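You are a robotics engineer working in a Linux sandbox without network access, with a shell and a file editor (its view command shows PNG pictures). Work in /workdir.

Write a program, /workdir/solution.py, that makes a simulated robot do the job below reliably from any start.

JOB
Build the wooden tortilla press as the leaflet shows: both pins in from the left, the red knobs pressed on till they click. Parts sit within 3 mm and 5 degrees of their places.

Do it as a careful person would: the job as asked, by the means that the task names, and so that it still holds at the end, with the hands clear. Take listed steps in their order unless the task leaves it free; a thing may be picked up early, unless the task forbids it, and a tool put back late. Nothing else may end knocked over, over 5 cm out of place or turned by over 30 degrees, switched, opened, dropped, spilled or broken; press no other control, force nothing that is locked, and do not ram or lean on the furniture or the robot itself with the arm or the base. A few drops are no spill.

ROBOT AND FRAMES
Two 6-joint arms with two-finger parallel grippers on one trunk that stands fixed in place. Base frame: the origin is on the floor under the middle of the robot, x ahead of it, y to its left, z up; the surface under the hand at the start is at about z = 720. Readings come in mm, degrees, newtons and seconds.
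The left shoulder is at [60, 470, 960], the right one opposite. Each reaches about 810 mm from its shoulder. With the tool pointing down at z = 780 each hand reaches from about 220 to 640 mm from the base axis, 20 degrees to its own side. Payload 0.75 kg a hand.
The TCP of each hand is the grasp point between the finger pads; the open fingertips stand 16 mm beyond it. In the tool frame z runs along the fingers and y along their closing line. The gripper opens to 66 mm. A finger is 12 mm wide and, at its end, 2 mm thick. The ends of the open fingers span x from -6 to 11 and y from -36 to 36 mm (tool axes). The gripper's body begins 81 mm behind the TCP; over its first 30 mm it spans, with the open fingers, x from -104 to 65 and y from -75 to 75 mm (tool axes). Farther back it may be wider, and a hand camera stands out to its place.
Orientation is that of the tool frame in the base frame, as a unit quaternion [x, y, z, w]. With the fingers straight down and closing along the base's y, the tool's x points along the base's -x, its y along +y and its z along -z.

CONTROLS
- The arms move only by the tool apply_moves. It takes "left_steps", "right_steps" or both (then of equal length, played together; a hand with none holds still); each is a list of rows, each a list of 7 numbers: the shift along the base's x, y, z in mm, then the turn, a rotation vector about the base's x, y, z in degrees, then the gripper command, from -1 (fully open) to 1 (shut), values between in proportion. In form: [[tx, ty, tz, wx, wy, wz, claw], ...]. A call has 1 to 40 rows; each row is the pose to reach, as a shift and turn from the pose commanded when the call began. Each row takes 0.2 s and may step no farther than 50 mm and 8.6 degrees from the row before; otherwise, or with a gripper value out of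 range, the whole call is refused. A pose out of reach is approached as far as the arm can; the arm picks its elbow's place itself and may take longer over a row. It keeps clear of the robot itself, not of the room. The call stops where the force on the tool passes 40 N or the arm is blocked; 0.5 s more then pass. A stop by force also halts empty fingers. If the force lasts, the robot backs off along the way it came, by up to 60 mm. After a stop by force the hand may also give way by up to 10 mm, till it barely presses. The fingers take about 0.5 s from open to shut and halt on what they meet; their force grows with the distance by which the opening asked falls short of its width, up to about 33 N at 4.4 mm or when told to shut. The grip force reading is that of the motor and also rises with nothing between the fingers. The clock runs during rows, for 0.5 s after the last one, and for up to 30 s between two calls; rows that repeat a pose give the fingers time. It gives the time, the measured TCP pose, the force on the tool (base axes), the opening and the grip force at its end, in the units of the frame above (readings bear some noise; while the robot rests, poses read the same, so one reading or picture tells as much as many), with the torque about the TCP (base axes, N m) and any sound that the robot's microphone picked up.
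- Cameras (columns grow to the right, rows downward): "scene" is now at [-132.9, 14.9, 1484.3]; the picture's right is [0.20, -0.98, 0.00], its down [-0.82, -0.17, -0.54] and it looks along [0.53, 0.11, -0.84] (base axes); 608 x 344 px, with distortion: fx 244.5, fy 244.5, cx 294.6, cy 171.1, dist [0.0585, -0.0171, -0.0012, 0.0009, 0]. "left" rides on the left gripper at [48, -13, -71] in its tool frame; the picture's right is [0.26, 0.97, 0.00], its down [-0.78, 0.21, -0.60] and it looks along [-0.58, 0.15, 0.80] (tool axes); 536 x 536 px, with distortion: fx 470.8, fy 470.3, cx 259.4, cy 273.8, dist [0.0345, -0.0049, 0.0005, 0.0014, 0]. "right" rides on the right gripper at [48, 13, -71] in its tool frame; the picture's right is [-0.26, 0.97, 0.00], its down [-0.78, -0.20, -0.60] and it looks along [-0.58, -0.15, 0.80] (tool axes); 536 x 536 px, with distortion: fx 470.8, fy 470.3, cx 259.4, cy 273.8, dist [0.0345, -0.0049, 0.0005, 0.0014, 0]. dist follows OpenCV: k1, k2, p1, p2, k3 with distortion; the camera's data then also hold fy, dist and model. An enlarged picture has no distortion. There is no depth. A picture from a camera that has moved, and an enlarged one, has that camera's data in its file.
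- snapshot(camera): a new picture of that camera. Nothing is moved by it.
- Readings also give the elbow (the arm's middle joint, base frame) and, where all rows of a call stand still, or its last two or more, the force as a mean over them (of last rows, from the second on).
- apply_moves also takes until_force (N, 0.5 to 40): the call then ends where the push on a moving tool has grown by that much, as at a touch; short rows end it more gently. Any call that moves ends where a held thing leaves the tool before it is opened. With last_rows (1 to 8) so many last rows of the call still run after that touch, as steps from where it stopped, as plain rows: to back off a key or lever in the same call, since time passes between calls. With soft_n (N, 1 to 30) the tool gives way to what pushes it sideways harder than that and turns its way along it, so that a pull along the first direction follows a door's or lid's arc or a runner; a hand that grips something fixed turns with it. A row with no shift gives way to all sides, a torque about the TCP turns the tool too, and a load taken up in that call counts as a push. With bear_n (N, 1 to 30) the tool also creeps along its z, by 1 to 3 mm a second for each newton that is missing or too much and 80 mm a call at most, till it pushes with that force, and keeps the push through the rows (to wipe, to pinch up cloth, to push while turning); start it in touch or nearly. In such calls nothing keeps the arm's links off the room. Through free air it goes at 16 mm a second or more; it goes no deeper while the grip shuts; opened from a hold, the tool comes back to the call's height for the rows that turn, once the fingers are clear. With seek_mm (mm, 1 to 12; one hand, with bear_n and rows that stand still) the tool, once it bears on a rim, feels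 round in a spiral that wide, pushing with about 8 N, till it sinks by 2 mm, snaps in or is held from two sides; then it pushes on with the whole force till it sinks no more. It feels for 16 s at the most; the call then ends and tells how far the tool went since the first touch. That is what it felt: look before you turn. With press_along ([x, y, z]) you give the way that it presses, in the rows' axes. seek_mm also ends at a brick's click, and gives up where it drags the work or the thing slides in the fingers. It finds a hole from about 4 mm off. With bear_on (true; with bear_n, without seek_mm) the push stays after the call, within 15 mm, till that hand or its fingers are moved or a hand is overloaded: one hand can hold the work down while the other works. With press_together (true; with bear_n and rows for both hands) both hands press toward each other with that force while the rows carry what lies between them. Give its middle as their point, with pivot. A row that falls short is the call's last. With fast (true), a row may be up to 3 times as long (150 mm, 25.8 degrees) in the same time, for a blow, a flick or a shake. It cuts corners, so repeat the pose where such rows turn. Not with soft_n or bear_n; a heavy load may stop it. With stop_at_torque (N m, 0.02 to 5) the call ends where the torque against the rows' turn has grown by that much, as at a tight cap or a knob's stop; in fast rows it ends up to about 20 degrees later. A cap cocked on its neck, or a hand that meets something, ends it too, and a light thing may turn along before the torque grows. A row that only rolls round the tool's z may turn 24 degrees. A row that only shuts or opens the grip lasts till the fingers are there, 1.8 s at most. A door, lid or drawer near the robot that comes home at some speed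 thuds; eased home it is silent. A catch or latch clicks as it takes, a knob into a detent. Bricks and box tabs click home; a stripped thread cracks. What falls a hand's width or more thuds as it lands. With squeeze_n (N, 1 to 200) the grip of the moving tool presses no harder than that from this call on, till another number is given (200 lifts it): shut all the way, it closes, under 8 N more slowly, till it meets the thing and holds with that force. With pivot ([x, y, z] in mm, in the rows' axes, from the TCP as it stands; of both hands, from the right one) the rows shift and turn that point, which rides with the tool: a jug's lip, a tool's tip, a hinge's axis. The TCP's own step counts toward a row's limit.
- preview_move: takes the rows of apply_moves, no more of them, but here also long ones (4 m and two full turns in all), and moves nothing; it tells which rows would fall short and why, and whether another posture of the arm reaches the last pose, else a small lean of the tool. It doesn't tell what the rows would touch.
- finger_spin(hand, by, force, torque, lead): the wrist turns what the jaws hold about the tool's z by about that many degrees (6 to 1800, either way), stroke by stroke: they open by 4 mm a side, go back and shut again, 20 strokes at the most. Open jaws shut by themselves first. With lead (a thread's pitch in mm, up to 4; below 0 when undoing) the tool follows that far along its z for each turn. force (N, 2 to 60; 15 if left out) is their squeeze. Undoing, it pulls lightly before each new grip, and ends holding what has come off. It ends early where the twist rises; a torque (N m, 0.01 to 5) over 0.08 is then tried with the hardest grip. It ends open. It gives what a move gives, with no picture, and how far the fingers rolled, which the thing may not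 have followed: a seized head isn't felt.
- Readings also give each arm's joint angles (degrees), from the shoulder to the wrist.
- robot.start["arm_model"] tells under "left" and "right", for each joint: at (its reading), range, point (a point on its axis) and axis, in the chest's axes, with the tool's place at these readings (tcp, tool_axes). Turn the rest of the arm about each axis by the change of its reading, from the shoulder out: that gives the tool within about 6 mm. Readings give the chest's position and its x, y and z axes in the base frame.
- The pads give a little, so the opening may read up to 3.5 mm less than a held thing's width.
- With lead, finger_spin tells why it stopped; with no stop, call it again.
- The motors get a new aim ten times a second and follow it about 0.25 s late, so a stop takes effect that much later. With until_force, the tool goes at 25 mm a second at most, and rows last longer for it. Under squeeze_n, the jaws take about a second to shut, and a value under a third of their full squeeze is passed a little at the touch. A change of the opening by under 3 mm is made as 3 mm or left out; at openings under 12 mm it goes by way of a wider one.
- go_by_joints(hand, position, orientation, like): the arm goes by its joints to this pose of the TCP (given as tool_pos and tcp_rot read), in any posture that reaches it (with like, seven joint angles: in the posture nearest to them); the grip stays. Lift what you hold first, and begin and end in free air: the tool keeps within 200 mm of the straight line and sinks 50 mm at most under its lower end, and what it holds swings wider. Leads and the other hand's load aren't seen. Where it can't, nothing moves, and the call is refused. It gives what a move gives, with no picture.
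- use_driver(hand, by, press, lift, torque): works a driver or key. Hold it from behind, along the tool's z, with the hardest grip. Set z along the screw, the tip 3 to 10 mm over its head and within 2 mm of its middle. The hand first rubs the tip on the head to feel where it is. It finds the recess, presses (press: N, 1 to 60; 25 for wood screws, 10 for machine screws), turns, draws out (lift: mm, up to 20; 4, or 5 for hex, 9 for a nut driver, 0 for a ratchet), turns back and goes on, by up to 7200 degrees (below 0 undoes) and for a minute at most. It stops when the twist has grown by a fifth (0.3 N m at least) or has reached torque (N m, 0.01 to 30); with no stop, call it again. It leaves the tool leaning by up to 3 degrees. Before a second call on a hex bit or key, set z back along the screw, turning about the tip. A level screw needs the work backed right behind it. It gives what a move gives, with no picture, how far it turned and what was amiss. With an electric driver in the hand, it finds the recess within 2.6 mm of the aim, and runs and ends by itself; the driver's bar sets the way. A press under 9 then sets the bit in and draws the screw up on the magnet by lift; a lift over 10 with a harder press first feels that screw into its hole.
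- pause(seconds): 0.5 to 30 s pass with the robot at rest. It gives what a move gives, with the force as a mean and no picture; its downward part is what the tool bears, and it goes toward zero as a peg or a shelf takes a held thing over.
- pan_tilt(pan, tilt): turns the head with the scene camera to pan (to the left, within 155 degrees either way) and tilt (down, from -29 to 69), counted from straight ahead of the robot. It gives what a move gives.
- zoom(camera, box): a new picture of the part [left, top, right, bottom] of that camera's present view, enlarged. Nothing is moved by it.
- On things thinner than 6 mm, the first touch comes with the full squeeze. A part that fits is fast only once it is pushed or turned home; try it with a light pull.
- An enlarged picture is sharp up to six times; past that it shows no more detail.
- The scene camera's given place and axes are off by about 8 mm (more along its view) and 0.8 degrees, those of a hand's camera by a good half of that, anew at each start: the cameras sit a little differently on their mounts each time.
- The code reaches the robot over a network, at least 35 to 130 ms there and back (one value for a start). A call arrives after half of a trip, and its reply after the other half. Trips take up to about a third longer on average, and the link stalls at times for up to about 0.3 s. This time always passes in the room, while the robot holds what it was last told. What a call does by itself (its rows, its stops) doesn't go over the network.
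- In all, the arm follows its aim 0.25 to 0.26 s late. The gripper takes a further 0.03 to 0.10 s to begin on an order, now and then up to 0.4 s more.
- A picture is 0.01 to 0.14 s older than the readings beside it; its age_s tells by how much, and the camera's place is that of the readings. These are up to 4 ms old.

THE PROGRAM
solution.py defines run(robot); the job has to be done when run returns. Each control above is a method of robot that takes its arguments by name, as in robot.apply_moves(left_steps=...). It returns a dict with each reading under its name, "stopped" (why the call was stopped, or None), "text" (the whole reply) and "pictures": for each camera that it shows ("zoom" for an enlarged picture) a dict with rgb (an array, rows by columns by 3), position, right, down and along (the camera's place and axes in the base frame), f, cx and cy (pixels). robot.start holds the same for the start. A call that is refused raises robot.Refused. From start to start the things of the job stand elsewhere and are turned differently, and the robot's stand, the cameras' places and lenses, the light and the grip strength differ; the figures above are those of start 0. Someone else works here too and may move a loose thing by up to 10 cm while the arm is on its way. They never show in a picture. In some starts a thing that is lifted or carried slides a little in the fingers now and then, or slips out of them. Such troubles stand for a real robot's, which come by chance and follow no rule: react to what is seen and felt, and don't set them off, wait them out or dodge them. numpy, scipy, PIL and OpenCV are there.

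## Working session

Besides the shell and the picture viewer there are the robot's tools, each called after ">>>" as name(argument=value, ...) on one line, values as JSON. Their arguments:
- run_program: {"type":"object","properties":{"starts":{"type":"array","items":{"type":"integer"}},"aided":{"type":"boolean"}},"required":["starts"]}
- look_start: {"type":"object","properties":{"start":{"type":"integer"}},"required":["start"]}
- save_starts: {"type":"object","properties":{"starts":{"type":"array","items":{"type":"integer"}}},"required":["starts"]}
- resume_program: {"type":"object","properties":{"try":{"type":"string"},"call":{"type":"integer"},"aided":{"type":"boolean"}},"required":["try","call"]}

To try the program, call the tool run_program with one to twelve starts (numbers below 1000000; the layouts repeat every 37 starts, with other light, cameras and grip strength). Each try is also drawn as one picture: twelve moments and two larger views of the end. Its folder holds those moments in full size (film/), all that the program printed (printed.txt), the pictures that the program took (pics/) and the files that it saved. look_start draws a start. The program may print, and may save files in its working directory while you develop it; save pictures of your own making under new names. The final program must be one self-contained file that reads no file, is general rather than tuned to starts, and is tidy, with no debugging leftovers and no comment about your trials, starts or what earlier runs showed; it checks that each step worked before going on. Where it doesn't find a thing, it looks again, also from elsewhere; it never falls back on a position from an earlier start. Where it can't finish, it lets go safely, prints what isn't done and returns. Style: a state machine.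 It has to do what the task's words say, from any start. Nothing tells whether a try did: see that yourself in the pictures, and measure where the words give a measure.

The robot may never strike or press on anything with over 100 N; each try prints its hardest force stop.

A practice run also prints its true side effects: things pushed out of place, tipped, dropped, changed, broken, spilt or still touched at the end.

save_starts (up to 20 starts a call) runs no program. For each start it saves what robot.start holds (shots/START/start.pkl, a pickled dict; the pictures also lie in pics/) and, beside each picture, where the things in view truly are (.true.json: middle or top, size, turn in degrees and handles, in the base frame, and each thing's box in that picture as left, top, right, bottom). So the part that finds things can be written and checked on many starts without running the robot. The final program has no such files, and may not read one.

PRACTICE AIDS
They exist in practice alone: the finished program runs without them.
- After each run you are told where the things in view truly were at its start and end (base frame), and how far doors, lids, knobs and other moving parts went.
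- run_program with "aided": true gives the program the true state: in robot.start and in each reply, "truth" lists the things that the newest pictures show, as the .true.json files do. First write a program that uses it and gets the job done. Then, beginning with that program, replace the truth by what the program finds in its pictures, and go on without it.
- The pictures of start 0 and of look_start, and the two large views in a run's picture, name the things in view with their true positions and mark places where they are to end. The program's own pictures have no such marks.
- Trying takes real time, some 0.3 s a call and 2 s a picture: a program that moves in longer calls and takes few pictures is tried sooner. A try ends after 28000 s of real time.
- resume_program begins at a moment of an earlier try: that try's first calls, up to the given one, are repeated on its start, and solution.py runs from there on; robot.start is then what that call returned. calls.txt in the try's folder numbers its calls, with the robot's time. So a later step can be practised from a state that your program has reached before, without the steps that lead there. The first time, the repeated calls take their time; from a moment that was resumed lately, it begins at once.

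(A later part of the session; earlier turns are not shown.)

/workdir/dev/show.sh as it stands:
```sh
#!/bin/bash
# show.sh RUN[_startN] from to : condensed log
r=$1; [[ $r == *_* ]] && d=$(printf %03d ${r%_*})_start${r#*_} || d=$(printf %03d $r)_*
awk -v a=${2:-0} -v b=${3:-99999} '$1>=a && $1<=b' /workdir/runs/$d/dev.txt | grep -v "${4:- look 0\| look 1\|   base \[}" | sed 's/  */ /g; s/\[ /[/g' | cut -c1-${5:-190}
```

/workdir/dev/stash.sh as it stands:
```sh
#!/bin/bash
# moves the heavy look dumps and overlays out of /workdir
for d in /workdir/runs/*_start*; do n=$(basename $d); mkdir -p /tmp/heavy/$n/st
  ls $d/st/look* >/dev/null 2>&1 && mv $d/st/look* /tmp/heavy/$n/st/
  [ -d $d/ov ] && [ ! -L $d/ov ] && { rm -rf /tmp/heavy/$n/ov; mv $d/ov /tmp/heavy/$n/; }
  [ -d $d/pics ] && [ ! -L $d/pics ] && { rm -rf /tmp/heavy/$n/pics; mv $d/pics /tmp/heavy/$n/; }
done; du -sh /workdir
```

>>> run_program(starts=[30,31,32,33,34,35,36,113,80,83,89,93])

```text
start 30: the program ran to its end; ended at 1355 s after 824 calls; force stops 0; side effects: none; picture: runs/040_start30/film.png
truly, at the start (base frame, mm): hinge block middle [639.0, 381.0, 758.0], turned -58.0 degrees; hinge block middle [569.0, 255.0, 758.0], turned -90.0 degrees; lever post middle [501.0, 255.0, 776.0], turned -90.0 degrees; lever post middle [445.0, 220.0, 776.0], turned 68.0 degrees; press lid middle [535.0, -370.0, 753.0], turned -90.0 degrees; pressure bar middle [467.0, 374.0, 736.0], turned 18.0 degrees; press lever middle [536.0, -235.0, 741.0], turned -90.0 degrees; steel pin middle [575.0, 144.0, 745.0], turned -2.0 degrees; steel pin middle [495.0, 144.0, 745.0], turned -2.0 degrees; red knob middle [575.0, -176.0, 743.0], turned -94.0 degrees; red knob middle [495.0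, -176.0, 743.0], turned -93.0 degrees; press base middle [535.0, -40.0, 743.0], turned -90.0 degrees
truly, at the end (base frame, mm): hinge block middle [638.0, -73.0, 772.0], turned -90.0 degrees; hinge block middle [638.0, -10.0, 772.0], turned -90.0 degrees; lever post middle [438.0, -69.0, 790.0], turned -90.0 degrees; lever post middle [438.0, -15.0, 790.0], turned 90.0 degrees; press lid middle [553.0, -43.0, 781.0], turned -89.0 degrees; pressure bar middle [527.0, -43.0, 802.0], turned 90.0 degrees; press lever middle [539.0, -43.0, 821.0], turned -91.0 degrees; steel pin middle [438.0, -39.0, 820.0], turned 180.0 degrees; steel pin middle [637.0, -39.0, 784.0], turned -180.0 degrees; red knob middle [437.0, -95.0, 820.0], turned 180.0 degrees; red knob middle [638.0, -94.0, 784.0], turned 0.0 degrees; yellow t-shirt middle [535.0, -582.0, 758.0], its own corners (two of the hem, then the upper outer ends) [[537.0, -655.0, 721.0], [527.0, -594.0, 721.0], [621.0, -527.0, 721.0], [455.0, -636.0, 721.0]], the middle of its top edge [537.0, -502.0, 732.0], 18% lying open
The tortilla press is built.

start 31: the program ran to its end; ended at 1532 s after 924 calls; force stops 0; side effects: none; picture: runs/040_start31/film.png
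truly, at the start (base frame, mm): hinge block middle [732.0, 260.0, 749.0], turned -176.0 degrees; hinge block middle [619.0, 305.0, 758.0], turned -90.0 degrees; lever post middle [551.0, 305.0, 776.0], turned -90.0 degrees; lever post middle [494.0, 239.0, 776.0], turned -22.0 degrees; press lid middle [586.0, -320.0, 753.0], turned -90.0 degrees; pressure bar middle [632.0, 405.0, 736.0], turned 9.0 degrees; press lever middle [586.0, -185.0, 741.0], turned -90.0 degrees; steel pin middle [625.0, 194.0, 745.0], turned -2.0 degrees; steel pin middle [545.0, 194.0, 745.0], turned -2.0 degrees; red knob middle [625.0, -125.0, 743.0], turned -94.0 degrees; red knob middle [545.0, -125.0, 743.0], turned -93.0 degrees; press base middle [585.0, 10.0, 743.0], turned -90.0 degrees; tortilla press board middle [585.0, 10.0, 733.0], turned -90.0 degrees
truly, at the end (base frame, mm): hinge block middle [686.0, 42.0, 772.0], turned 90.0 degrees; hinge block middle [687.0, -21.0, 772.0], turned -90.0 degrees; lever post middle [487.0, 38.0, 790.0], turned -89.0 degrees; lever post middle [487.0, -17.0, 790.0], turned -90.0 degrees; press lid middle [601.0, 11.0, 781.0], turned -90.0 degrees; pressure bar middle [576.0, 11.0, 802.0], turned 91.0 degrees; press lever middle [588.0, 11.0, 821.0], turned -90.0 degrees; steel pin middle [486.0, 13.0, 820.0], turned -180.0 degrees; steel pin middle [686.0, 13.0, 784.0], turned -180.0 degrees; red knob middle [487.0, -42.0, 820.0], turned -180.0 degrees; red knob middle [686.0, -42.0, 784.0], turned -180.0 degrees; yellow t-shirt middle [585.0, -532.0, 758.0], its own corners (two of the hem, then the upper outer ends) [[587.0, -605.0, 721.0], [577.0, -544.0, 721.0], [671.0, -477.0, 721.0], [505.0, -586.0, 721.0]], the middle of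 its top edge [587.0, -452.0, 732.0], 18% lying open
The tortilla press is built.

start 32: the program ran to its end; ended at 1522 s after 919 calls; force stops 1, the hardest at 40 N; side effects: none; picture: runs/040_start32/film.png
truly, at the start (base frame, mm): hinge block middle [655.0, 243.0, 758.0], turned -10.0 degrees; hinge block middle [569.0, 305.0, 758.0], turned -90.0 degrees; lever post middle [501.0, 305.0, 776.0], turned -90.0 degrees; lever post middle [432.0, 226.0, 776.0], turned -130.0 degrees; press lid middle [535.0, -320.0, 753.0], turned -90.0 degrees; pressure bar middle [540.0, 439.0, 736.0], turned -7.0 degrees; press lever middle [536.0, -185.0, 741.0], turned -90.0 degrees; steel pin middle [575.0, 194.0, 745.0], turned -2.0 degrees; steel pin middle [495.0, 194.0, 745.0], turned -2.0 degrees; red knob middle [575.0, -126.0, 743.0], turned -94.0 degrees; red knob middle [495.0, -126.0, 743.0], turned -93.0 degrees; press base middle [535.0, 10.0, 743.0], turned -90.0 degrees; tortilla press board middle [535.0, 10.0, 733.0], turned -90.0 degrees
truly, at the end (base frame, mm): hinge block middle [637.0, -21.0, 772.0], turned -90.0 degrees; hinge block middle [637.0, 42.0, 772.0], turned -90.0 degrees; lever post middle [438.0, -17.0, 790.0], turned -90.0 degrees; lever post middle [438.0, 38.0, 790.0], turned 90.0 degrees; press lid middle [551.0, 11.0, 781.0], turned -90.0 degrees; pressure bar middle [526.0, 11.0, 802.0], turned -90.0 degrees; press lever middle [538.0, 9.0, 821.0], turned -91.0 degrees; steel pin middle [437.0, 13.0, 820.0], turned 180.0 degrees; steel pin middle [636.0, 13.0, 784.0], turned 180.0 degrees; red knob middle [437.0, -42.0, 820.0], turned 180.0 degrees; red knob middle [636.0, -42.0, 784.0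], turned 0.0 degrees; yellow t-shirt middle [535.0, -532.0, 758.0], its own corners (two of the hem, then the upper outer ends) [[537.0, -605.0, 721.0], [527.0, -544.0, 721.0], [621.0, -477.0, 721.0], [455.0, -586.0, 721.0]], the middle of its top edge [537.0, -452.0, 732.0], 18% lying open
The tortilla press is built.

start 33: the program ran to its end; ended at 1466 s after 913 calls; force stops 1, the hardest at 40 N; side effects: none; picture: runs/040_start33/film.png
truly, at the start (base frame, mm): hinge block middle [552.0, 415.0, 758.0], turned -109.0 degrees; hinge block middle [569.0, 305.0, 758.0], turned -90.0 degrees; lever post middle [501.0, 305.0, 776.0], turned -90.0 degrees; lever post middle [441.0, 223.0, 776.0], turned -99.0 degrees; press lid middle [536.0, -320.0, 753.0], turned -90.0 degrees; pressure bar middle [624.0, 437.0, 736.0], turned -24.0 degrees; press lever middle [536.0, -185.0, 741.0], turned -90.0 degrees; steel pin middle [575.0, 194.0, 745.0], turned -2.0 degrees; steel pin middle [495.0, 194.0, 745.0], turned -2.0 degrees; red knob middle [575.0, -125.0, 743.0], turned -94.0 degrees; red knob middle [495.0, -125.0, 743.0], turned -93.0 degrees; press base middle [535.0, 10.0, 743.0], turned -90.0 degrees; tortilla press board middle [535.0, 10.0, 733.0], turned -90.0 degrees
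truly, at the end (base frame, mm): hinge block middle [640.0, -19.0, 772.0], turned -90.0 degrees; hinge block middle [640.0, 44.0, 772.0], turned -90.0 degrees; lever post middle [440.0, 39.0, 790.0], turned -90.0 degrees; lever post middle [440.0, -15.0, 790.0], turned -90.0 degrees; press lid middle [554.0, 13.0, 781.0], turned -90.0 degrees; pressure bar middle [529.0, 14.0, 802.0], turned -90.0 degrees; press lever middle [539.0, 12.0, 821.0], turned -90.0 degrees; steel pin middle [439.0, 15.0, 820.0], turned 180.0 degrees; steel pin middle [639.0, 16.0, 784.0], turned 0.0 degrees; red knob middle [439.0, -41.0, 820.0], turned 180.0 degrees; red knob middle [639.0, -40.0, 784.0], turned 0.0 degrees; yellow t-shirt middle [535.0, -532.0, 758.0], its own corners (two of the hem, then the upper outer ends) [[537.0, -605.0, 721.0], [527.0, -544.0, 721.0], [621.0, -477.0, 721.0], [455.0, -586.0, 721.0]], the middle of its top edge [537.0, -452.0, 732.0], 18% lying open
The tortilla press is built.

start 34: the program ran to its end; ended at 1769 s after 724 calls; force stops 0; side effects: prensa pin is still touched; picture: runs/040_start34/film.png
truly, at the start (base frame, mm): hinge block middle [584.0, 371.0, 758.0], turned -14.0 degrees; hinge block middle [569.0, 255.0, 758.0], turned -90.0 degrees; lever post middle [501.0, 255.0, 776.0], turned -90.0 degrees; lever post middle [435.0, 255.0, 776.0], turned -90.0 degrees; press lid middle [535.0, -370.0, 753.0], turned -90.0 degrees; pressure bar middle [479.0, 383.0, 736.0], turned 46.0 degrees; press lever middle [536.0, -235.0, 741.0], turned -90.0 degrees; steel pin middle [575.0, 144.0, 745.0], turned -2.0 degrees; steel pin middle [495.0, 144.0, 745.0], turned -2.0 degrees; red knob middle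 [575.0, -176.0, 743.0], turned -94.0 degrees; red knob middle [495.0, -176.0, 743.0], turned -93.0 degrees; press base middle [535.0, -40.0, 743.0], turned -90.0 degrees; tortilla press board middle [535.0, -40.0, 733.0], turned -90.0 degrees
truly, at the end (base frame, mm): hinge block middle [470.0, -8.0, 788.0], turned -90.0 degrees; hinge block middle [470.0, -72.0, 788.0], turned -90.0 degrees; lever post middle [269.0, -66.0, 783.0], turned -91.0 degrees; lever post middle [269.0, -11.0, 783.0], turned -90.0 degrees; press lid middle [384.0, -40.0, 787.0], turned -90.0 degrees; pressure bar middle [356.0, -40.0, 805.0], turned 90.0 degrees; press lever middle [249.0, -38.0, 788.0], turned -90.0 degrees; steel pin middle [371.0, 468.0, 959.0], turned -120.0 degrees; steel pin middle [468.0, -37.0, 800.0], turned -180.0 degrees; red knob middle [575.0, -176.0, 743.0], turned -89.0 degrees; red knob middle [468.0, -93.0, 800.0], turned 0.0 degrees; yellow t-shirt middle [535.0, -582.0, 758.0], its own corners (two of the hem, then the upper outer ends) [[537.0, -655.0, 721.0], [527.0, -594.0, 721.0], [621.0, -527.0, 721.0], [455.0, -636.0, 721.0]], the middle of its top edge [537.0, -502.0, 732.0], 18% lying open
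mate (lever pin): the lever is not where it was put
pick (lever): no lever is to be found
pick (lever): no lever is to be found
pick (lever): no lever is to be found

start 35: the program ran to its end; ended at 284 s after 127 calls; force stops 0; side effects: prensa hinge is still touched; picture: runs/040_start35/film.png
truly, at the start (base frame, mm): hinge block middle [737.0, 285.0, 736.0], turned 97.0 degrees; hinge block middle [569.0, 255.0, 758.0], turned -90.0 degrees; lever post middle [501.0, 255.0, 776.0], turned -90.0 degrees; lever post middle [435.0, 255.0, 776.0], turned -90.0 degrees; press lid middle [536.0, -370.0, 753.0], turned -90.0 degrees; pressure bar middle [548.0, 398.0, 735.0], turned 175.0 degrees; press lever middle [536.0, -235.0, 741.0], turned -90.0 degrees; steel pin middle [575.0, 144.0, 745.0], turned -151.0 degrees; steel pin middle [495.0, 144.0, 745.0], turned -178.0 degrees; red knob middle [575.0, -175.0, 743.0], turned -90.0 degrees; red knob middle [495.0, -175.0, 743.0], turned -91.0 degrees; press base middle [535.0, -40.0, 743.0], turned -90.0 degrees; tortilla press board middle [535.0, -40.0, 733.0], turned -90.0 degrees
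truly, at the end (base frame, mm): hinge block middle [335.0, 471.0, 970.0], turned 90.0 degrees; hinge block middle [474.0, -72.0, 789.0], turned -90.0 degrees; lever post middle [501.0, 255.0, 776.0], turned -90.0 degrees; lever post middle [435.0, 255.0, 776.0], turned -90.0 degrees; press lid middle [535.0, -370.0, 753.0], turned -90.0 degrees; pressure bar middle [548.0, 398.0, 735.0], turned 175.0 degrees; press lever middle [536.0, -235.0, 741.0], turned -90.0 degrees; steel pin middle [575.0, 144.0, 745.0], turned 180.0 degrees; steel pin middle [495.0, 144.0, 745.0], turned 180.0 degrees; red knob middle [575.0, -176.0, 743.0], turned -90.0 degrees; red knob middle [495.0, -176.0, 743.0], turned -90.0 degrees; yellow t-shirt middle [535.0, -582.0, 758.0], its own corners (two of the hem, then the upper outer ends) [[537.0, -655.0, 721.0], [527.0, -594.0, 721.0], [621.0, -527.0, 721.0], [455.0, -636.0, 721.0]], the middle of its top edge [537.0, -502.0, 732.0], 18% lying open
set_aside (left hinge block): the base is not to be seen
set_aside (left hinge block): the base is not to be seen
set_aside (left hinge block): the base is not to be seen
set_aside (left hinge block): the base is not to be seen

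start 36: the program ran to its end; ended at 1745 s after 1102 calls; force stops 0; side effects: none; picture: runs/040_start36/film.png
truly, at the start (base frame, mm): hinge block middle [692.0, 310.0, 758.0], turned 148.0 degrees; hinge block middle [619.0, 255.0, 758.0], turned -90.0 degrees; lever post middle [551.0, 255.0, 776.0], turned -90.0 degrees; lever post middle [485.0, 255.0, 776.0], turned -90.0 degrees; press lid middle [585.0, -370.0, 753.0], turned -90.0 degrees; pressure bar middle [609.0, 405.0, 734.0], turned -131.0 degrees; press lever middle [586.0, -235.0, 741.0], turned -90.0 degrees; steel pin middle [625.0, 144.0, 745.0], turned -1.0 degrees; steel pin middle [545.0, 144.0, 745.0], turned -1.0 degrees; red knob middle [625.0, -176.0, 743.0], turned -91.0 degrees; red knob middle [545.0, -176.0, 743.0], turned -90.0 degrees; press base middle [585.0, -40.0, 743.0], turned -90.0 degrees; tortilla press board middle [585.0, -40.0, 733.0], turned -90.0 degrees
truly, at the end (base frame, mm): hinge block middle [686.0, -72.0, 772.0], turned 90.0 degrees; hinge block middle [686.0, -9.0, 772.0], turned -90.0 degrees; lever post middle [487.0, -13.0, 790.0], turned -90.0 degrees; lever post middle [487.0, -68.0, 790.0], turned -90.0 degrees; press lid middle [601.0, -40.0, 781.0], turned -90.0 degrees; pressure bar middle [576.0, -40.0, 802.0], turned -91.0 degrees; press lever middle [588.0, -40.0, 821.0], turned -90.0 degrees; steel pin middle [487.0, -37.0, 820.0], turned -180.0 degrees; steel pin middle [685.0, -38.0, 784.0], turned 0.0 degrees; red knob middle [487.0, -93.0, 820.0], turned -180.0 degrees; red knob middle [685.0, -93.0, 784.0], turned 0.0 degrees; yellow t-shirt middle [585.0, -582.0, 758.0], its own corners (two of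 the hem, then the upper outer ends) [[587.0, -655.0, 721.0], [577.0, -594.0, 721.0], [671.0, -527.0, 721.0], [505.0, -636.0, 721.0]], the middle of its top edge [587.0, -502.0, 732.0], 18% lying open
The tortilla press is built.

start 113: the program ran to its end; ended at 1403 s after 922 calls; force stops 0; side effects: none; picture: runs/040_start113/film.png
truly, at the start (base frame, mm): hinge block middle [649.0, 407.0, 749.0], turned -74.0 degrees; hinge block middle [569.0, 255.0, 758.0], turned -90.0 degrees; lever post middle [501.0, 255.0, 776.0], turned -90.0 degrees; lever post middle [435.0, 255.0, 776.0], turned -90.0 degrees; press lid middle [535.0, -370.0, 753.0], turned -90.0 degrees; pressure bar middle [459.0, 342.0, 736.0], turned 126.0 degrees; press lever middle [536.0, -235.0, 741.0], turned -90.0 degrees; steel pin middle [575.0, 144.0, 745.0], turned -2.0 degrees; steel pin middle [495.0, 144.0, 745.0], turned -2.0 degrees; red knob middle [575.0, -176.0, 743.0], turned -94.0 degrees; red knob middle [495.0, -176.0, 743.0], turned -93.0 degrees; press base middle [535.0, -40.0, 743.0], turned -90.0 degrees; tortilla press board middle [535.0, -40.0, 733.0], turned -90.0 degrees
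truly, at the end (base frame, mm): hinge block middle [638.0, -10.0, 772.0], turned -90.0 degrees; hinge block middle [638.0, -73.0, 772.0], turned -90.0 degrees; lever post middle [438.0, -69.0, 790.0], turned -90.0 degrees; lever post middle [438.0, -14.0, 790.0], turned -90.0 degrees; press lid middle [552.0, -42.0, 781.0], turned -90.0 degrees; pressure bar middle [527.0, -42.0, 802.0], turned 90.0 degrees; press lever middle [540.0, -42.0, 821.0], turned -90.0 degrees; steel pin middle [438.0, -39.0, 820.0], turned -180.0 degrees; steel pin middle [637.0, -39.0, 784.0], turned 0.0 degrees; red knob middle [439.0, -94.0, 820.0], turned -180.0 degrees; red knob middle [637.0, -94.0, 784.0], turned 0.0 degrees; yellow t-shirt middle [535.0, -582.0, 758.0], its own corners (two of the hem, then the upper outer ends) [[537.0, -655.0, 721.0], [527.0, -594.0, 721.0], [621.0, -527.0, 721.0], [455.0, -636.0, 721.0]], the middle of its top edge [537.0, -502.0, 732.0], 18% lying open
e_up (lever knob): Step(name='pressure bar', kind='bar', place=(-9.3, 0, 45.2), guides=(Step(name='lid', kind='lid', place=(15.8, 0, 0), guides=(Step(name='right hinge block', kind='block', place=(100, -31.5, 0), guides=()), Step(name='left hinge block', kind='block', place=(100, 31.5, 0), guides=()))),))
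true_up (lever knob): Step(name='pressure bar', kind='bar', place=(-9.3, 0, 45.2), guides=(Step(name='lid', kind='lid', place=(15.8, 0, 0), guides=(Step(name='right hinge block', kind='block', place=(100, -31.5, 0), guides=()), Step(name='left hinge block', kind='block', place=(100, 31.5, 0), guides=()))),))
true_up (lever knob): Step(name='pressure bar', kind='bar', place=(-9.3, 0, 45.2), guides=(Step(name='lid', kind='lid', place=(15.8, 0, 0), guides=(Step(name='right hinge block', kind='block', place=(100, -31.5, 0), guides=()), Step(name='left hinge block', kind='block', place=(100, 31.5, 0), guides=()))),))
true_up (lever knob): Step(name='pressure bar', kind='bar', place=(-9.3, 0, 45.2), guides=(Step(name='lid', kind='lid', place=(15.8, 0, 0), guides=(Step(name='right hinge block', kind='block', place=(100, -31.5, 0), guides=()), Step(name='left hinge block', kind='block', place=(100, 31.5, 0), guides=()))),))
true_up (lever knob): Step(name='pressure bar', kind='bar', place=(-9.3, 0, 45.2), guides=(Step(name='lid', kind='lid', place=(15.8, 0, 0), guides=(Step(name='right hinge block', kind='block', place=(100, -31.5, 0), guides=()), Step(name='left hinge block', kind='block', place=(100, 31.5, 0), guides=()))),))
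true_up (lever knob): Step(name='pressure bar', kind='bar', place=(-9.3, 0, 45.2), guides=(Step(name='lid', kind='lid', place=(15.8, 0, 0), guides=(Step(name='right hinge block', kind='block', place=(100, -31.5, 0), guides=()), Step(name='left hinge block', kind='block', place=(100, 31.5, 0), guides=()))),))
true_up (lever knob): Step(name='pressure bar', kind='bar', place=(-9.3, 0, 45.2), guides=(Step(name='lid', kind='lid', place=(15.8, 0, 0), guides=(Step(name='right hinge block', kind='block', place=(100, -31.5, 0), guides=()), Step(name='left hinge block', kind='block', place=(100, 31.5, 0), guides=()))),))
true_up (lever knob): Step(name='pressure bar', kind='bar', place=(-9.3, 0, 45.2), guides=(Step(name='lid', kind='lid', place=(15.8, 0, 0), guides=(Step(name='right hinge block', kind='block', place=(100, -31.5, 0), guides=()), Step(name='left hinge block', kind='block', place=(100, 31.5, 0), guides=()))),))
Not done: pressure bar

start 80: the program ran to its end; ended at 1372 s after 844 calls; force stops 0; side effects: none; picture: runs/040_start80/film.png
truly, at the start (base frame, mm): hinge block middle [497.0, 414.0, 758.0], turned 156.0 degrees; hinge block middle [569.0, 305.0, 758.0], turned -90.0 degrees; lever post middle [501.0, 305.0, 776.0], turned -90.0 degrees; lever post middle [435.0, 246.0, 776.0], turned 0.0 degrees; press lid middle [535.0, -320.0, 753.0], turned -90.0 degrees; pressure bar middle [589.0, 418.0, 736.0], turned -130.0 degrees; press lever middle [536.0, -185.0, 741.0], turned -90.0 degrees; steel pin middle [575.0, 194.0, 745.0], turned -2.0 degrees; steel pin middle [495.0, 194.0, 745.0], turned -2.0 degrees; red knob middle [575.0, -126.0, 743.0], turned -94.0 degrees; red knob middle [495.0, -126.0, 743.0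], turned -93.0 degrees; press base middle [535.0, 10.0, 743.0], turned -90.0 degrees; tortilla press board middle [535.0, 10.0, 733.0], turned -90.0 degrees
truly, at the end (base frame, mm): hinge block middle [638.0, -21.0, 772.0], turned -90.0 degrees; hinge block middle [637.0, 41.0, 772.0], turned -90.0 degrees; lever post middle [437.0, 37.0, 790.0], turned -90.0 degrees; lever post middle [438.0, -18.0, 790.0], turned -90.0 degrees; press lid middle [552.0, 9.0, 781.0], turned -90.0 degrees; pressure bar middle [527.0, 9.0, 802.0], turned -90.0 degrees; press lever middle [538.0, 10.0, 821.0], turned -90.0 degrees; steel pin middle [438.0, 13.0, 820.0], turned 0.0 degrees; steel pin middle [637.0, 13.0, 784.0], turned 0.0 degrees; red knob middle [438.0, -43.0, 820.0], turned 1.0 degrees; red knob middle [637.0, -43.0, 784.0], turned 0.0 degrees; yellow t-shirt middle [535.0, -532.0, 758.0], its own corners (two of the hem, then the upper outer ends) [[537.0, -605.0, 721.0], [527.0, -544.0, 721.0], [621.0, -477.0, 721.0], [455.0, -586.0, 721.0]], the middle of its top edge [537.0, -452.0, 732.0], 18% lying open
The tortilla press is built.

start 83: the program ran to its end; ended at 1868 s after 1073 calls; force stops 0; side effects: none; picture: runs/040_start83/film.png
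truly, at the start (base frame, mm): hinge block middle [599.0, 434.0, 758.0], turned -93.0 degrees; hinge block middle [584.0, 223.0, 758.0], turned -7.0 degrees; lever post middle [551.0, 305.0, 776.0], turned -90.0 degrees; lever post middle [485.0, 305.0, 776.0], turned -90.0 degrees; press lid middle [585.0, -320.0, 753.0], turned -90.0 degrees; pressure bar middle [667.0, 415.0, 736.0], turned 163.0 degrees; press lever middle [586.0, -185.0, 741.0], turned -90.0 degrees; steel pin middle [625.0, 194.0, 745.0], turned -2.0 degrees; steel pin middle [545.0, 194.0, 745.0], turned -2.0 degrees; red knob middle [625.0, -126.0, 743.0], turned -94.0 degrees; red knob middle [545.0, -126.0, 743.0], turned -93.0 degrees; press base middle [585.0, 10.0, 743.0], turned -90.0 degrees; tortilla press board middle [585.0, 10.0, 733.0], turned -90.0 degrees
truly, at the end (base frame, mm): hinge block middle [686.0, -22.0, 772.0], turned -90.0 degrees; hinge block middle [686.0, 41.0, 772.0], turned -90.0 degrees; lever post middle [486.0, 38.0, 790.0], turned -90.0 degrees; lever post middle [486.0, -18.0, 790.0], turned -90.0 degrees; press lid middle [601.0, 9.0, 781.0], turned -90.0 degrees; pressure bar middle [576.0, 10.0, 802.0], turned 89.0 degrees; press lever middle [587.0, 11.0, 821.0], turned -89.0 degrees; steel pin middle [486.0, 13.0, 820.0], turned 180.0 degrees; steel pin middle [685.0, 12.0, 784.0], turned 0.0 degrees; red knob middle [486.0, -43.0, 820.0], turned 0.0 degrees; red knob middle [685.0, -44.0, 784.0], turned 0.0 degrees; yellow t-shirt middle [585.0, -532.0, 758.0], its own corners (two of the hem, then the upper outer ends) [[587.0, -605.0, 721.0], [577.0, -544.0, 721.0], [671.0, -477.0, 721.0], [505.0, -586.0, 721.0]], the middle of its top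 edge [587.0, -452.0, 732.0], 18% lying open
mate (lid): the right hand met something on its way
mate (lid): the lid has slipped from the fingers
The tortilla press is built.

start 89: the program ran to its end; ended at 1202 s after 764 calls; force stops 0; side effects: none; picture: runs/040_start89/film.png
truly, at the start (base frame, mm): hinge block middle [485.0, 455.0, 731.0], turned -89.0 degrees; hinge block middle [569.0, 255.0, 758.0], turned -90.0 degrees; lever post middle [501.0, 255.0, 776.0], turned -90.0 degrees; lever post middle [435.0, 255.0, 776.0], turned -90.0 degrees; press lid middle [535.0, -370.0, 753.0], turned -90.0 degrees; pressure bar middle [582.0, 388.0, 736.0], turned 15.0 degrees; press lever middle [536.0, -235.0, 741.0], turned -90.0 degrees; steel pin middle [575.0, 144.0, 745.0], turned -1.0 degrees; steel pin middle [495.0, 144.0, 745.0], turned -1.0 degrees; red knob middle [575.0, -176.0, 743.0], turned -91.0 degrees; red knob middle [495.0, -175.0, 743.0], turned -90.0 degrees; press base middle [535.0, -40.0, 743.0], turned -90.0 degrees; tortilla press board middle [535.0, -40.0, 733.0], turned -90.0 degrees
truly, at the end (base frame, mm): hinge block middle [638.0, -73.0, 772.0], turned 90.0 degrees; hinge block middle [638.0, -10.0, 772.0], turned -90.0 degrees; lever post middle [438.0, -68.0, 790.0], turned -91.0 degrees; lever post middle [438.0, -14.0, 790.0], turned -91.0 degrees; press lid middle [553.0, -42.0, 781.0], turned -90.0 degrees; pressure bar middle [527.0, -42.0, 802.0], turned 90.0 degrees; press lever middle [538.0, -42.0, 821.0], turned -91.0 degrees; steel pin middle [438.0, -38.0, 820.0], turned 179.0 degrees; steel pin middle [637.0, -38.0, 784.0], turned 0.0 degrees; red knob middle [437.0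, -94.0, 820.0], turned 179.0 degrees; red knob middle [637.0, -94.0, 784.0], turned 0.0 degrees; yellow t-shirt middle [535.0, -582.0, 758.0], its own corners (two of the hem, then the upper outer ends) [[537.0, -655.0, 721.0], [527.0, -594.0, 721.0], [621.0, -527.0, 721.0], [455.0, -636.0, 721.0]], the middle of its top edge [537.0, -502.0, 732.0], 18% lying open
The tortilla press is built.

start 93: the program ran to its end; ended at 1525 s after 936 calls; force stops 0; side effects: none; picture: runs/040_start93/film.png
truly, at the start (base frame, mm): hinge block middle [629.0, 400.0, 758.0], turned 68.0 degrees; hinge block middle [569.0, 305.0, 758.0], turned -90.0 degrees; lever post middle [443.0, 224.0, 776.0], turned -47.0 degrees; lever post middle [435.0, 305.0, 776.0], turned -90.0 degrees; press lid middle [536.0, -320.0, 753.0], turned -90.0 degrees; pressure bar middle [505.0, 428.0, 736.0], turned 162.0 degrees; press lever middle [536.0, -185.0, 741.0], turned -90.0 degrees; steel pin middle [575.0, 194.0, 745.0], turned -2.0 degrees; steel pin middle [495.0, 194.0, 745.0], turned -2.0 degrees; red knob middle [575.0, -125.0, 743.0], turned -94.0 degrees; red knob middle [495.0, -125.0, 743.0], turned -93.0 degrees; press base middle [535.0, 10.0, 743.0], turned -90.0 degrees; tortilla press board middle [535.0, 10.0, 733.0], turned -90.0 degrees
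truly, at the end (base frame, mm): hinge block middle [638.0, 42.0, 772.0], turned 90.0 degrees; hinge block middle [638.0, -21.0, 772.0], turned -90.0 degrees; lever post middle [438.0, -18.0, 790.0], turned -90.0 degrees; lever post middle [438.0, 37.0, 790.0], turned -90.0 degrees; press lid middle [552.0, 10.0, 781.0], turned -90.0 degrees; pressure bar middle [527.0, 10.0, 802.0], turned 90.0 degrees; press lever middle [538.0, 10.0, 821.0], turned -90.0 degrees; steel pin middle [438.0, 13.0, 820.0], turned 180.0 degrees; steel pin middle [637.0, 13.0, 784.0], turned 0.0 degrees; red knob middle [438.0, -43.0, 820.0], turned 180.0 degrees; red knob middle [637.0, -43.0, 784.0], turned 0.0 degrees; yellow t-shirt middle [535.0, -532.0, 758.0], its own corners (two of the hem, then the upper outer ends) [[537.0, -605.0, 721.0], [527.0, -544.0, 721.0], [621.0, -477.0, 721.0], [455.0, -586.0, 721.0]], the middle of its top edge [537.0, -452.0, 732.0], 18% lying open
mate (lid): the block is not where it was put
The tortilla press is built.
```

```bash
cd /workdir; dev/stash.sh; dev/show.sh 40_35 20 130 "settle\|press " 200 | tail -62
```

```text
863M	/workdir
 105 220 TROUBLE the base is not to be seen
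 105 220 ===== take_stock left hinge block 2 cpu 75
 106 233 travel l [323.7 468.2 974.8] miss 4.0 0.1 q [1. -16. 121. -2. 74. 0.]
 107 233 look 0107_038 board 0.96 | l 0.0/0.0 r 0.0/0.0 cpu 0.1
 108 233 look 0108_039 board 0.92 base 0.99 lid 0.91 lever 0.92 knob 0.75 knob 0.77 post 0.92 block 0.93 pin 0.90 pin 0.78 | l 0.0/0.0 r 0.0/0.0 cpu 0.3
 108 233 base [-157.6 0. 33.5] [0.1 -6.9 -0.5] ends [[-273.3, 1.2, -8.8], [-35.1, -1.0, 20.1]]
 108 233 ===== next_step left hinge block 2 cpu 75
 108 233 placed right hinge block [100. -31.5 0.1] [0.1 -0.5 0.4] misfit [0.1 0.1 0.6]
 108 233 ===== mate left hinge block 3 cpu 75
 110 233 look 0110_040 board 0.97 post 0.98 post 0.95 block 0.90 bar 0.97 finger 0.63 finger 0.69 | l 0.5/0.2 r 0.0/0.0 cpu 0.4
 110 233 base [-157.6 -0. 33.5] [0.1 -6.9 -0.5] ends [[-273.3, 1.1, -8.8], [-35.1, -1.1, 20.1]]
 110 233 watch True nose [-143.6 477.6 248.2] ang 136.9 sd [0.9 0.7 1.2 0.3 0.3 0.2] F [9.3 -0.2 -3. ] gap 20.7
 110 233 ===== set_aside left hinge block 3 cpu 76
 111 244 travel l [345.1 298.1 770.5] miss 2.5 0.1 q [9. 29. 120. 44. 57. -145.]
 116 247 look 0116_041 board 0.90 base 0.44 post 0.97 post 0.94 block 0.89 bar 0.94 pin 0.88 pin 0.80 finger 0.69 finger 0.74 | l 1.7/1.1 r 0.2/0.0 cpu 0.4
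 116 247 look 0116_042 board 0.90 base 0.53 post 0.97 post 0.94 block 0.90 bar 0.94 pin 0.88 pin 0.80 finger 0.65 finger 0.76 | l 0.0/0.0 r 0.0/0.0 cpu 0.3
 116 247 look 0116_043 board 0.90 base 0.50 post 0.97 post 0.94 block 0.89 bar 0.94 pin 0.88 pin 0.82 finger 0.67 finger 0.76 | l 0.0/0.0 r 0.0/0.0 cpu 0.3
 116 247 look 0116_044 board 0.89 base 0.39 post 0.97 post 0.94 block 0.89 bar 0.94 pin 0.88 pin 0.79 finger 0.70 finger 0.76 | l 1.5/1.1 r 0.2/0.0 cpu 0.3
 116 247 look 0116_045 board 0.92 post 0.97 post 0.94 block 0.89 bar 0.94 pin 0.88 pin 0.80 finger 0.72 finger 0.74 | l 1.0/0.5 r 0.1/0.0 cpu 0.3
 116 247 look 0116_046 board 0.88 base 0.33 post 0.97 post 0.94 block 0.89 bar 0.92 pin 0.88 pin 0.80 finger 0.70 finger 0.74 | l 0.7/0.3 r 0.0/0.0 cpu 0.2
 116 247 look 0116_047 board 0.91 base 0.41 post 0.97 post 0.94 block 0.89 bar 0.92 pin 0.88 pin 0.80 finger 0.70 finger 0.74 | l 0.6/0.3 r 0.0/0.0 cpu 0.3
 116 247 look 0116_048 board 0.92 base 0.17 post 0.97 post 0.94 block 0.89 bar 0.91 pin 0.88 pin 0.80 finger 0.70 finger 0.74 | l 0.5/0.2 r 0.0/0.0 cpu 0.5
 116 247 look 0116_049 board 0.83 base 0.43 post 0.97 post 0.94 block 0.89 bar 0.91 pin 0.88 pin 0.80 finger 0.70 finger 0.75 | l 0.5/0.2 r 0.0/0.0 cpu 0.3
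 116 247 look 0116_050 board 0.92 base 0.18 post 0.97 post 0.94 block 0.89 bar 0.91 pin 0.88 pin 0.80 finger 0.70 finger 0.74 | l 0.5/0.2 r 0.0/0.0 cpu 0.5
 116 247 ! look_at_base the base is not to be seen
 116 247 ! watch the base is not to be seen
 116 247 TROUBLE the base is not to be seen
 116 247 ===== take_stock left hinge block 3 cpu 85
 117 260 travel l [328.4 469.1 977.1] miss 3.3 0.8 q [1. -15. 120. -1. 74. -0.]
 118 260 look 0118_051 board 0.96 | l 0.0/0.0 r 0.0/0.0 cpu 0.2
 119 260 look 0119_052 board 0.91 base 0.98 lid 0.87 lever 0.91 knob 0.78 knob 0.78 post 0.92 block 0.92 pin 0.89 pin 0.78 | l 0.0/0.0 r 0.0/0.0 cpu 0.3
 119 260 base [-157.6 0. 33.4] [0.1 -6.9 -0.5] ends [[-273.3, 1.2, -8.8], [-35.1, -1.1, 20.1]]
 119 260 ===== next_step left hinge block 3 cpu 86
 119 260 placed right hinge block [100. -31.4 0.1] [0.2 -0.5 0.3] misfit [0.1 0.2 0.6]
 119 260 ===== mate left hinge block 4 cpu 86
 121 260 look 0121_053 board 0.96 post 0.98 post 0.94 block 0.92 bar 0.96 finger 0.61 finger 0.76 | l 0.3/0.2 r 0.0/0.0 cpu 0.4
 121 260 base [-157.6 -0. 33.4] [0.1 -6.9 -0.5] ends [[-273.3, 1.2, -8.8], [-35.1, -1.1, 20.1]]
 121 260 watch True nose [-138.8 478.9 249.5] ang 136.2 sd [1. 0.8 1.2 0.3 0.3 0.2] F [11.1 -1. -2.3] gap 20.7
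 121 260 ===== set_aside left hinge block 4 cpu 86
 122 271 travel l [344. 296.3 771.9] miss 0.6 0.4 q [10. 29. 120. 43. 57. -145.]
 124 271 look 0124_054 board 0.92 base 0.35 post 0.99 post 0.97 block 0.90 bar 0.95 pin 0.93 pin 0.82 finger 0.71 finger 0.77 | l 1.6/1.0 r 0.1/0.0 cpu 0.4
 124 271 look 0124_055 board 0.92 base 0.47 post 0.99 post 0.97 block 0.91 bar 0.95 pin 0.93 pin 0.82 finger 0.70 finger 0.77 | l 0.0/0.0 r 0.0/0.0 cpu 0.2
 124 271 look 0124_056 board 0.92 base 0.50 post 0.99 post 0.98 block 0.90 bar 0.95 pin 0.92 pin 0.82 finger 0.70 finger 0.78 | l 0.0/0.0 r 0.0/0.0 cpu 0.2
 124 271 look 0124_057 board 0.92 base 0.37 post 0.99 post 0.97 block 0.90 bar 0.95 pin 0.93 pin 0.82 finger 0.71 finger 0.77 | l 1.6/1.0 r 0.2/0.0 cpu 0.2
 124 271 look 0124_058 board 0.94 post 0.99 post 0.97 block 0.90 bar 0.93 pin 0.93 pin 0.82 finger 0.73 finger 0.75 | l 1.0/0.5 r 0.1/0.0 cpu 0.2
 124 271 look 0124_059 board 0.94 post 0.99 post 0.97 block 0.90 bar 0.93 pin 0.93 pin 0.81 finger 0.73 finger 0.75 | l 0.5/0.2 r 0.0/0.0 cpu 0.2
 124 271 look 0124_060 board 0.86 base 0.37 post 0.99 post 0.97 block 0.90 bar 0.93 pin 0.93 pin 0.82 finger 0.72 finger 0.75 | l 0.5/0.2 r 0.0/0.0 cpu 0.2
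 124 271 look 0124_061 board 0.93 base 0.34 post 0.99 post 0.97 block 0.90 bar 0.93 pin 0.93 pin 0.81 finger 0.73 finger 0.75 | l 0.6/0.3 r 0.0/0.0 cpu 0.2
 124 271 look 0124_062 board 0.86 base 0.48 post 0.99 post 0.97 block 0.89 bar 0.94 pin 0.93 pin 0.81 finger 0.73 finger 0.75 | l 0.5/0.3 r 0.0/0.0 cpu 0.3
 124 271 look 0124_063 board 0.85 base 0.38 post 0.99 post 0.97 block 0.90 bar 0.93 pin 0.93 pin 0.82 finger 0.72 finger 0.75 | l 0.4/0.2 r 0.0/0.0 cpu 0.3
 124 271 ! look_at_base the base is not to be seen
 124 271 ! watch the base is not to be seen
 124 271 TROUBLE the base is not to be seen
 124 271 ===== take_stock left hinge block 4 cpu 94
 125 283 travel l [326. 470.2 974.2] miss 1.3 0.3 q [1. -15. 121. -1. 74. -1.]
 126 283 look 0126_064 board 0.96 | l 0.0/0.0 r 0.0/0.0 cpu 0.1
 127 283 look 0127_065 board 0.91 base 0.99 lid 0.88 lever 0.90 knob 0.75 knob 0.79 post 0.92 block 0.92 pin 0.89 pin 0.78 | l 0.0/0.0 r 0.0/0.0 cpu 0.3
 127 283 base [-157.6 -0. 33.4] [0.1 -6.9 -0.5] ends [[-273.3, 1.2, -8.8], [-35.1, -1.1, 20.1]]
 127 283 ===== next_step left hinge block 4 cpu 95
 127 283 placed right hinge block [100. -31.3 0.1] [0.2 -0.5 0.3] misfit [0.1 0.2 0.6]
 127 283 ===== mate left hinge block 5 cpu 95
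 127 283 stopped by request
```

View /tmp/heavy/040_start35/ov/0116_041.jpg

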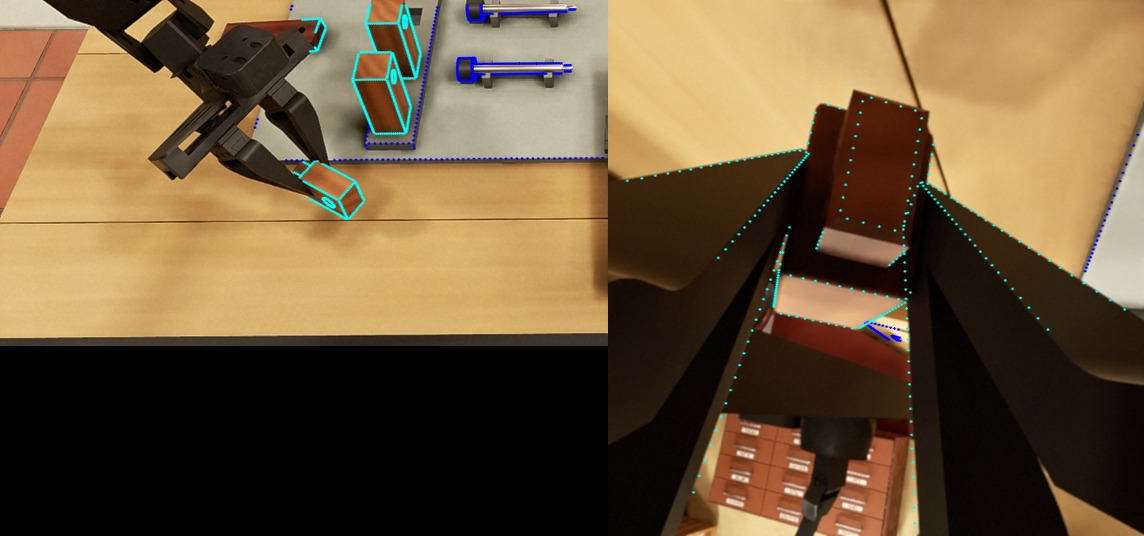

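```bash
cd /workdir; dev/show.sh 40_35 60 96 "settle\|press \| base \[" 170 | head -24
```

```text
 60 126 look 0060_008 board 0.92 base 0.99 lid 0.93 lever 0.90 knob 0.81 knob 0.80 block 0.99 pin 0.92 pin 0.84 finger 0.42 finger 0.81 | l 2.3/0.4 r 0.2/0.1 cpu 0.7
 60 126 watch True nose [-0.8 -1.1 37.3] ang 0.5 sd [0.3 0.3 0.2 0.3 0.3 0.3] F [-7.8 8. 3.6] gap 31.2
 64 130 look 0064_009 board 0.92 base 1.00 lid 0.93 lever 0.89 knob 0.77 knob 0.82 block 0.98 pin 0.89 pin 0.85 finger 0.43 finger 0.83 | l 0.3/0.1 r 0.1/0.0 cpu 0.7
 64 130 watch True nose [-0. 0.1 18.5] ang 0.3 sd [0.2 0.2 0.2 0.3 0.3 0.2] F [18.1 -18.1 -9.4] gap 31.2
 71 137 look 0071_010 board 0.93 base 1.00 lid 0.95 lever 0.90 knob 0.84 knob 0.85 block 0.98 pin 0.86 pin 0.94 finger 0.41 finger 0.82 | l 0.3/0.1 r 0.1/0.0 cpu 0.7
 71 137 watch True nose [-0.2 0.3 4.8] ang 0.9 sd [0.2 0.3 0.2 0.3 0.3 0.3] F [-18. 16.2 6. ] gap 31.2
 74 139 look 0074_011 board 0.93 base 0.99 lid 0.96 lever 0.90 knob 0.80 knob 0.78 block 1.00 pin 0.94 pin 0.96 finger 0.44 finger 0.81 | l 0.2/0.0 r 0.1/0.0 cpu 0.7
 74 139 watch True nose [0.5 -0.3 0.1] ang 0.3 sd [0.2 0.3 0.2 0.3 0.3 0.3] F [-19.8 17.8 6.7] gap 31.2
 75 141 grip l 46 -> 46.2
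 78 143 look 0078_012 board 0.93 base 0.96 lid 0.94 lever 0.91 knob 0.83 knob 0.81 block 0.90 pin 0.93 pin 0.71 finger 0.83 finger 0.98 | l 0.5/0.1 r 0.1/0.0 cpu 0.7
 78 143 released [99.9 -31.8 0. ] [-0.3 -0.5 0.7]
 78 143 ===== next_step right hinge block 2 cpu 38
 78 143 placed right hinge block [99.9 -31.8 0. ] [-0.3 -0.5 0.7] misfit [0. 0.4 0.8]
 78 143 ===== pick left hinge block 1 cpu 38
 78 143 plan block [736.3 285.3 738.2] left cost 6.7+10.5 z [0.63, -0.09, -0.77] open 52 tip [2.7 0. 10.2]
 79 161 travel l [707.9 286.8 764.9] miss 0.8 0.6 q [18. 55. 66. -19. 20. 24.]
 81 161 look 0081_013 board 0.83 post 0.98 block 0.80 bar 1.00 pin 0.56 finger 0.91 finger 0.98 | l 1.9/0.3 r 0.9/0.1 cpu 0.5
 85 168 grip l 0 -> 20.7
 86 170 ===== mate left hinge block 1 cpu 48
 88 170 look 0088_014 board 0.87 post 0.95 block 0.79 bar 1.00 pin 0.68 finger 0.69 finger 0.63 | l 0.1/0.0 r 0.0/0.0 cpu 0.5
 88 170 watch True nose [228.2 299.3 -11.8] ang 97.2 sd [0.8 0.7 1.1 0.5 0.5 0.4] F [26. -9.9 -9.1] gap 20.7
 88 170 ===== set_aside left hinge block 1 cpu 50
 90 187 travel l [346. 296. 773.9] miss 3.1 0.8 q [10. 28. 120. 44. 56. -145.]
 93 188 look 0093_015 board 0.91 base 0.38 post 0.99 post 0.98 block 0.90 bar 0.96 pin 0.91 pin 0.78 finger 0.71 finger 0.71 | l 1.1/0.7 r 0.2/0.0 cpu 0.7
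```

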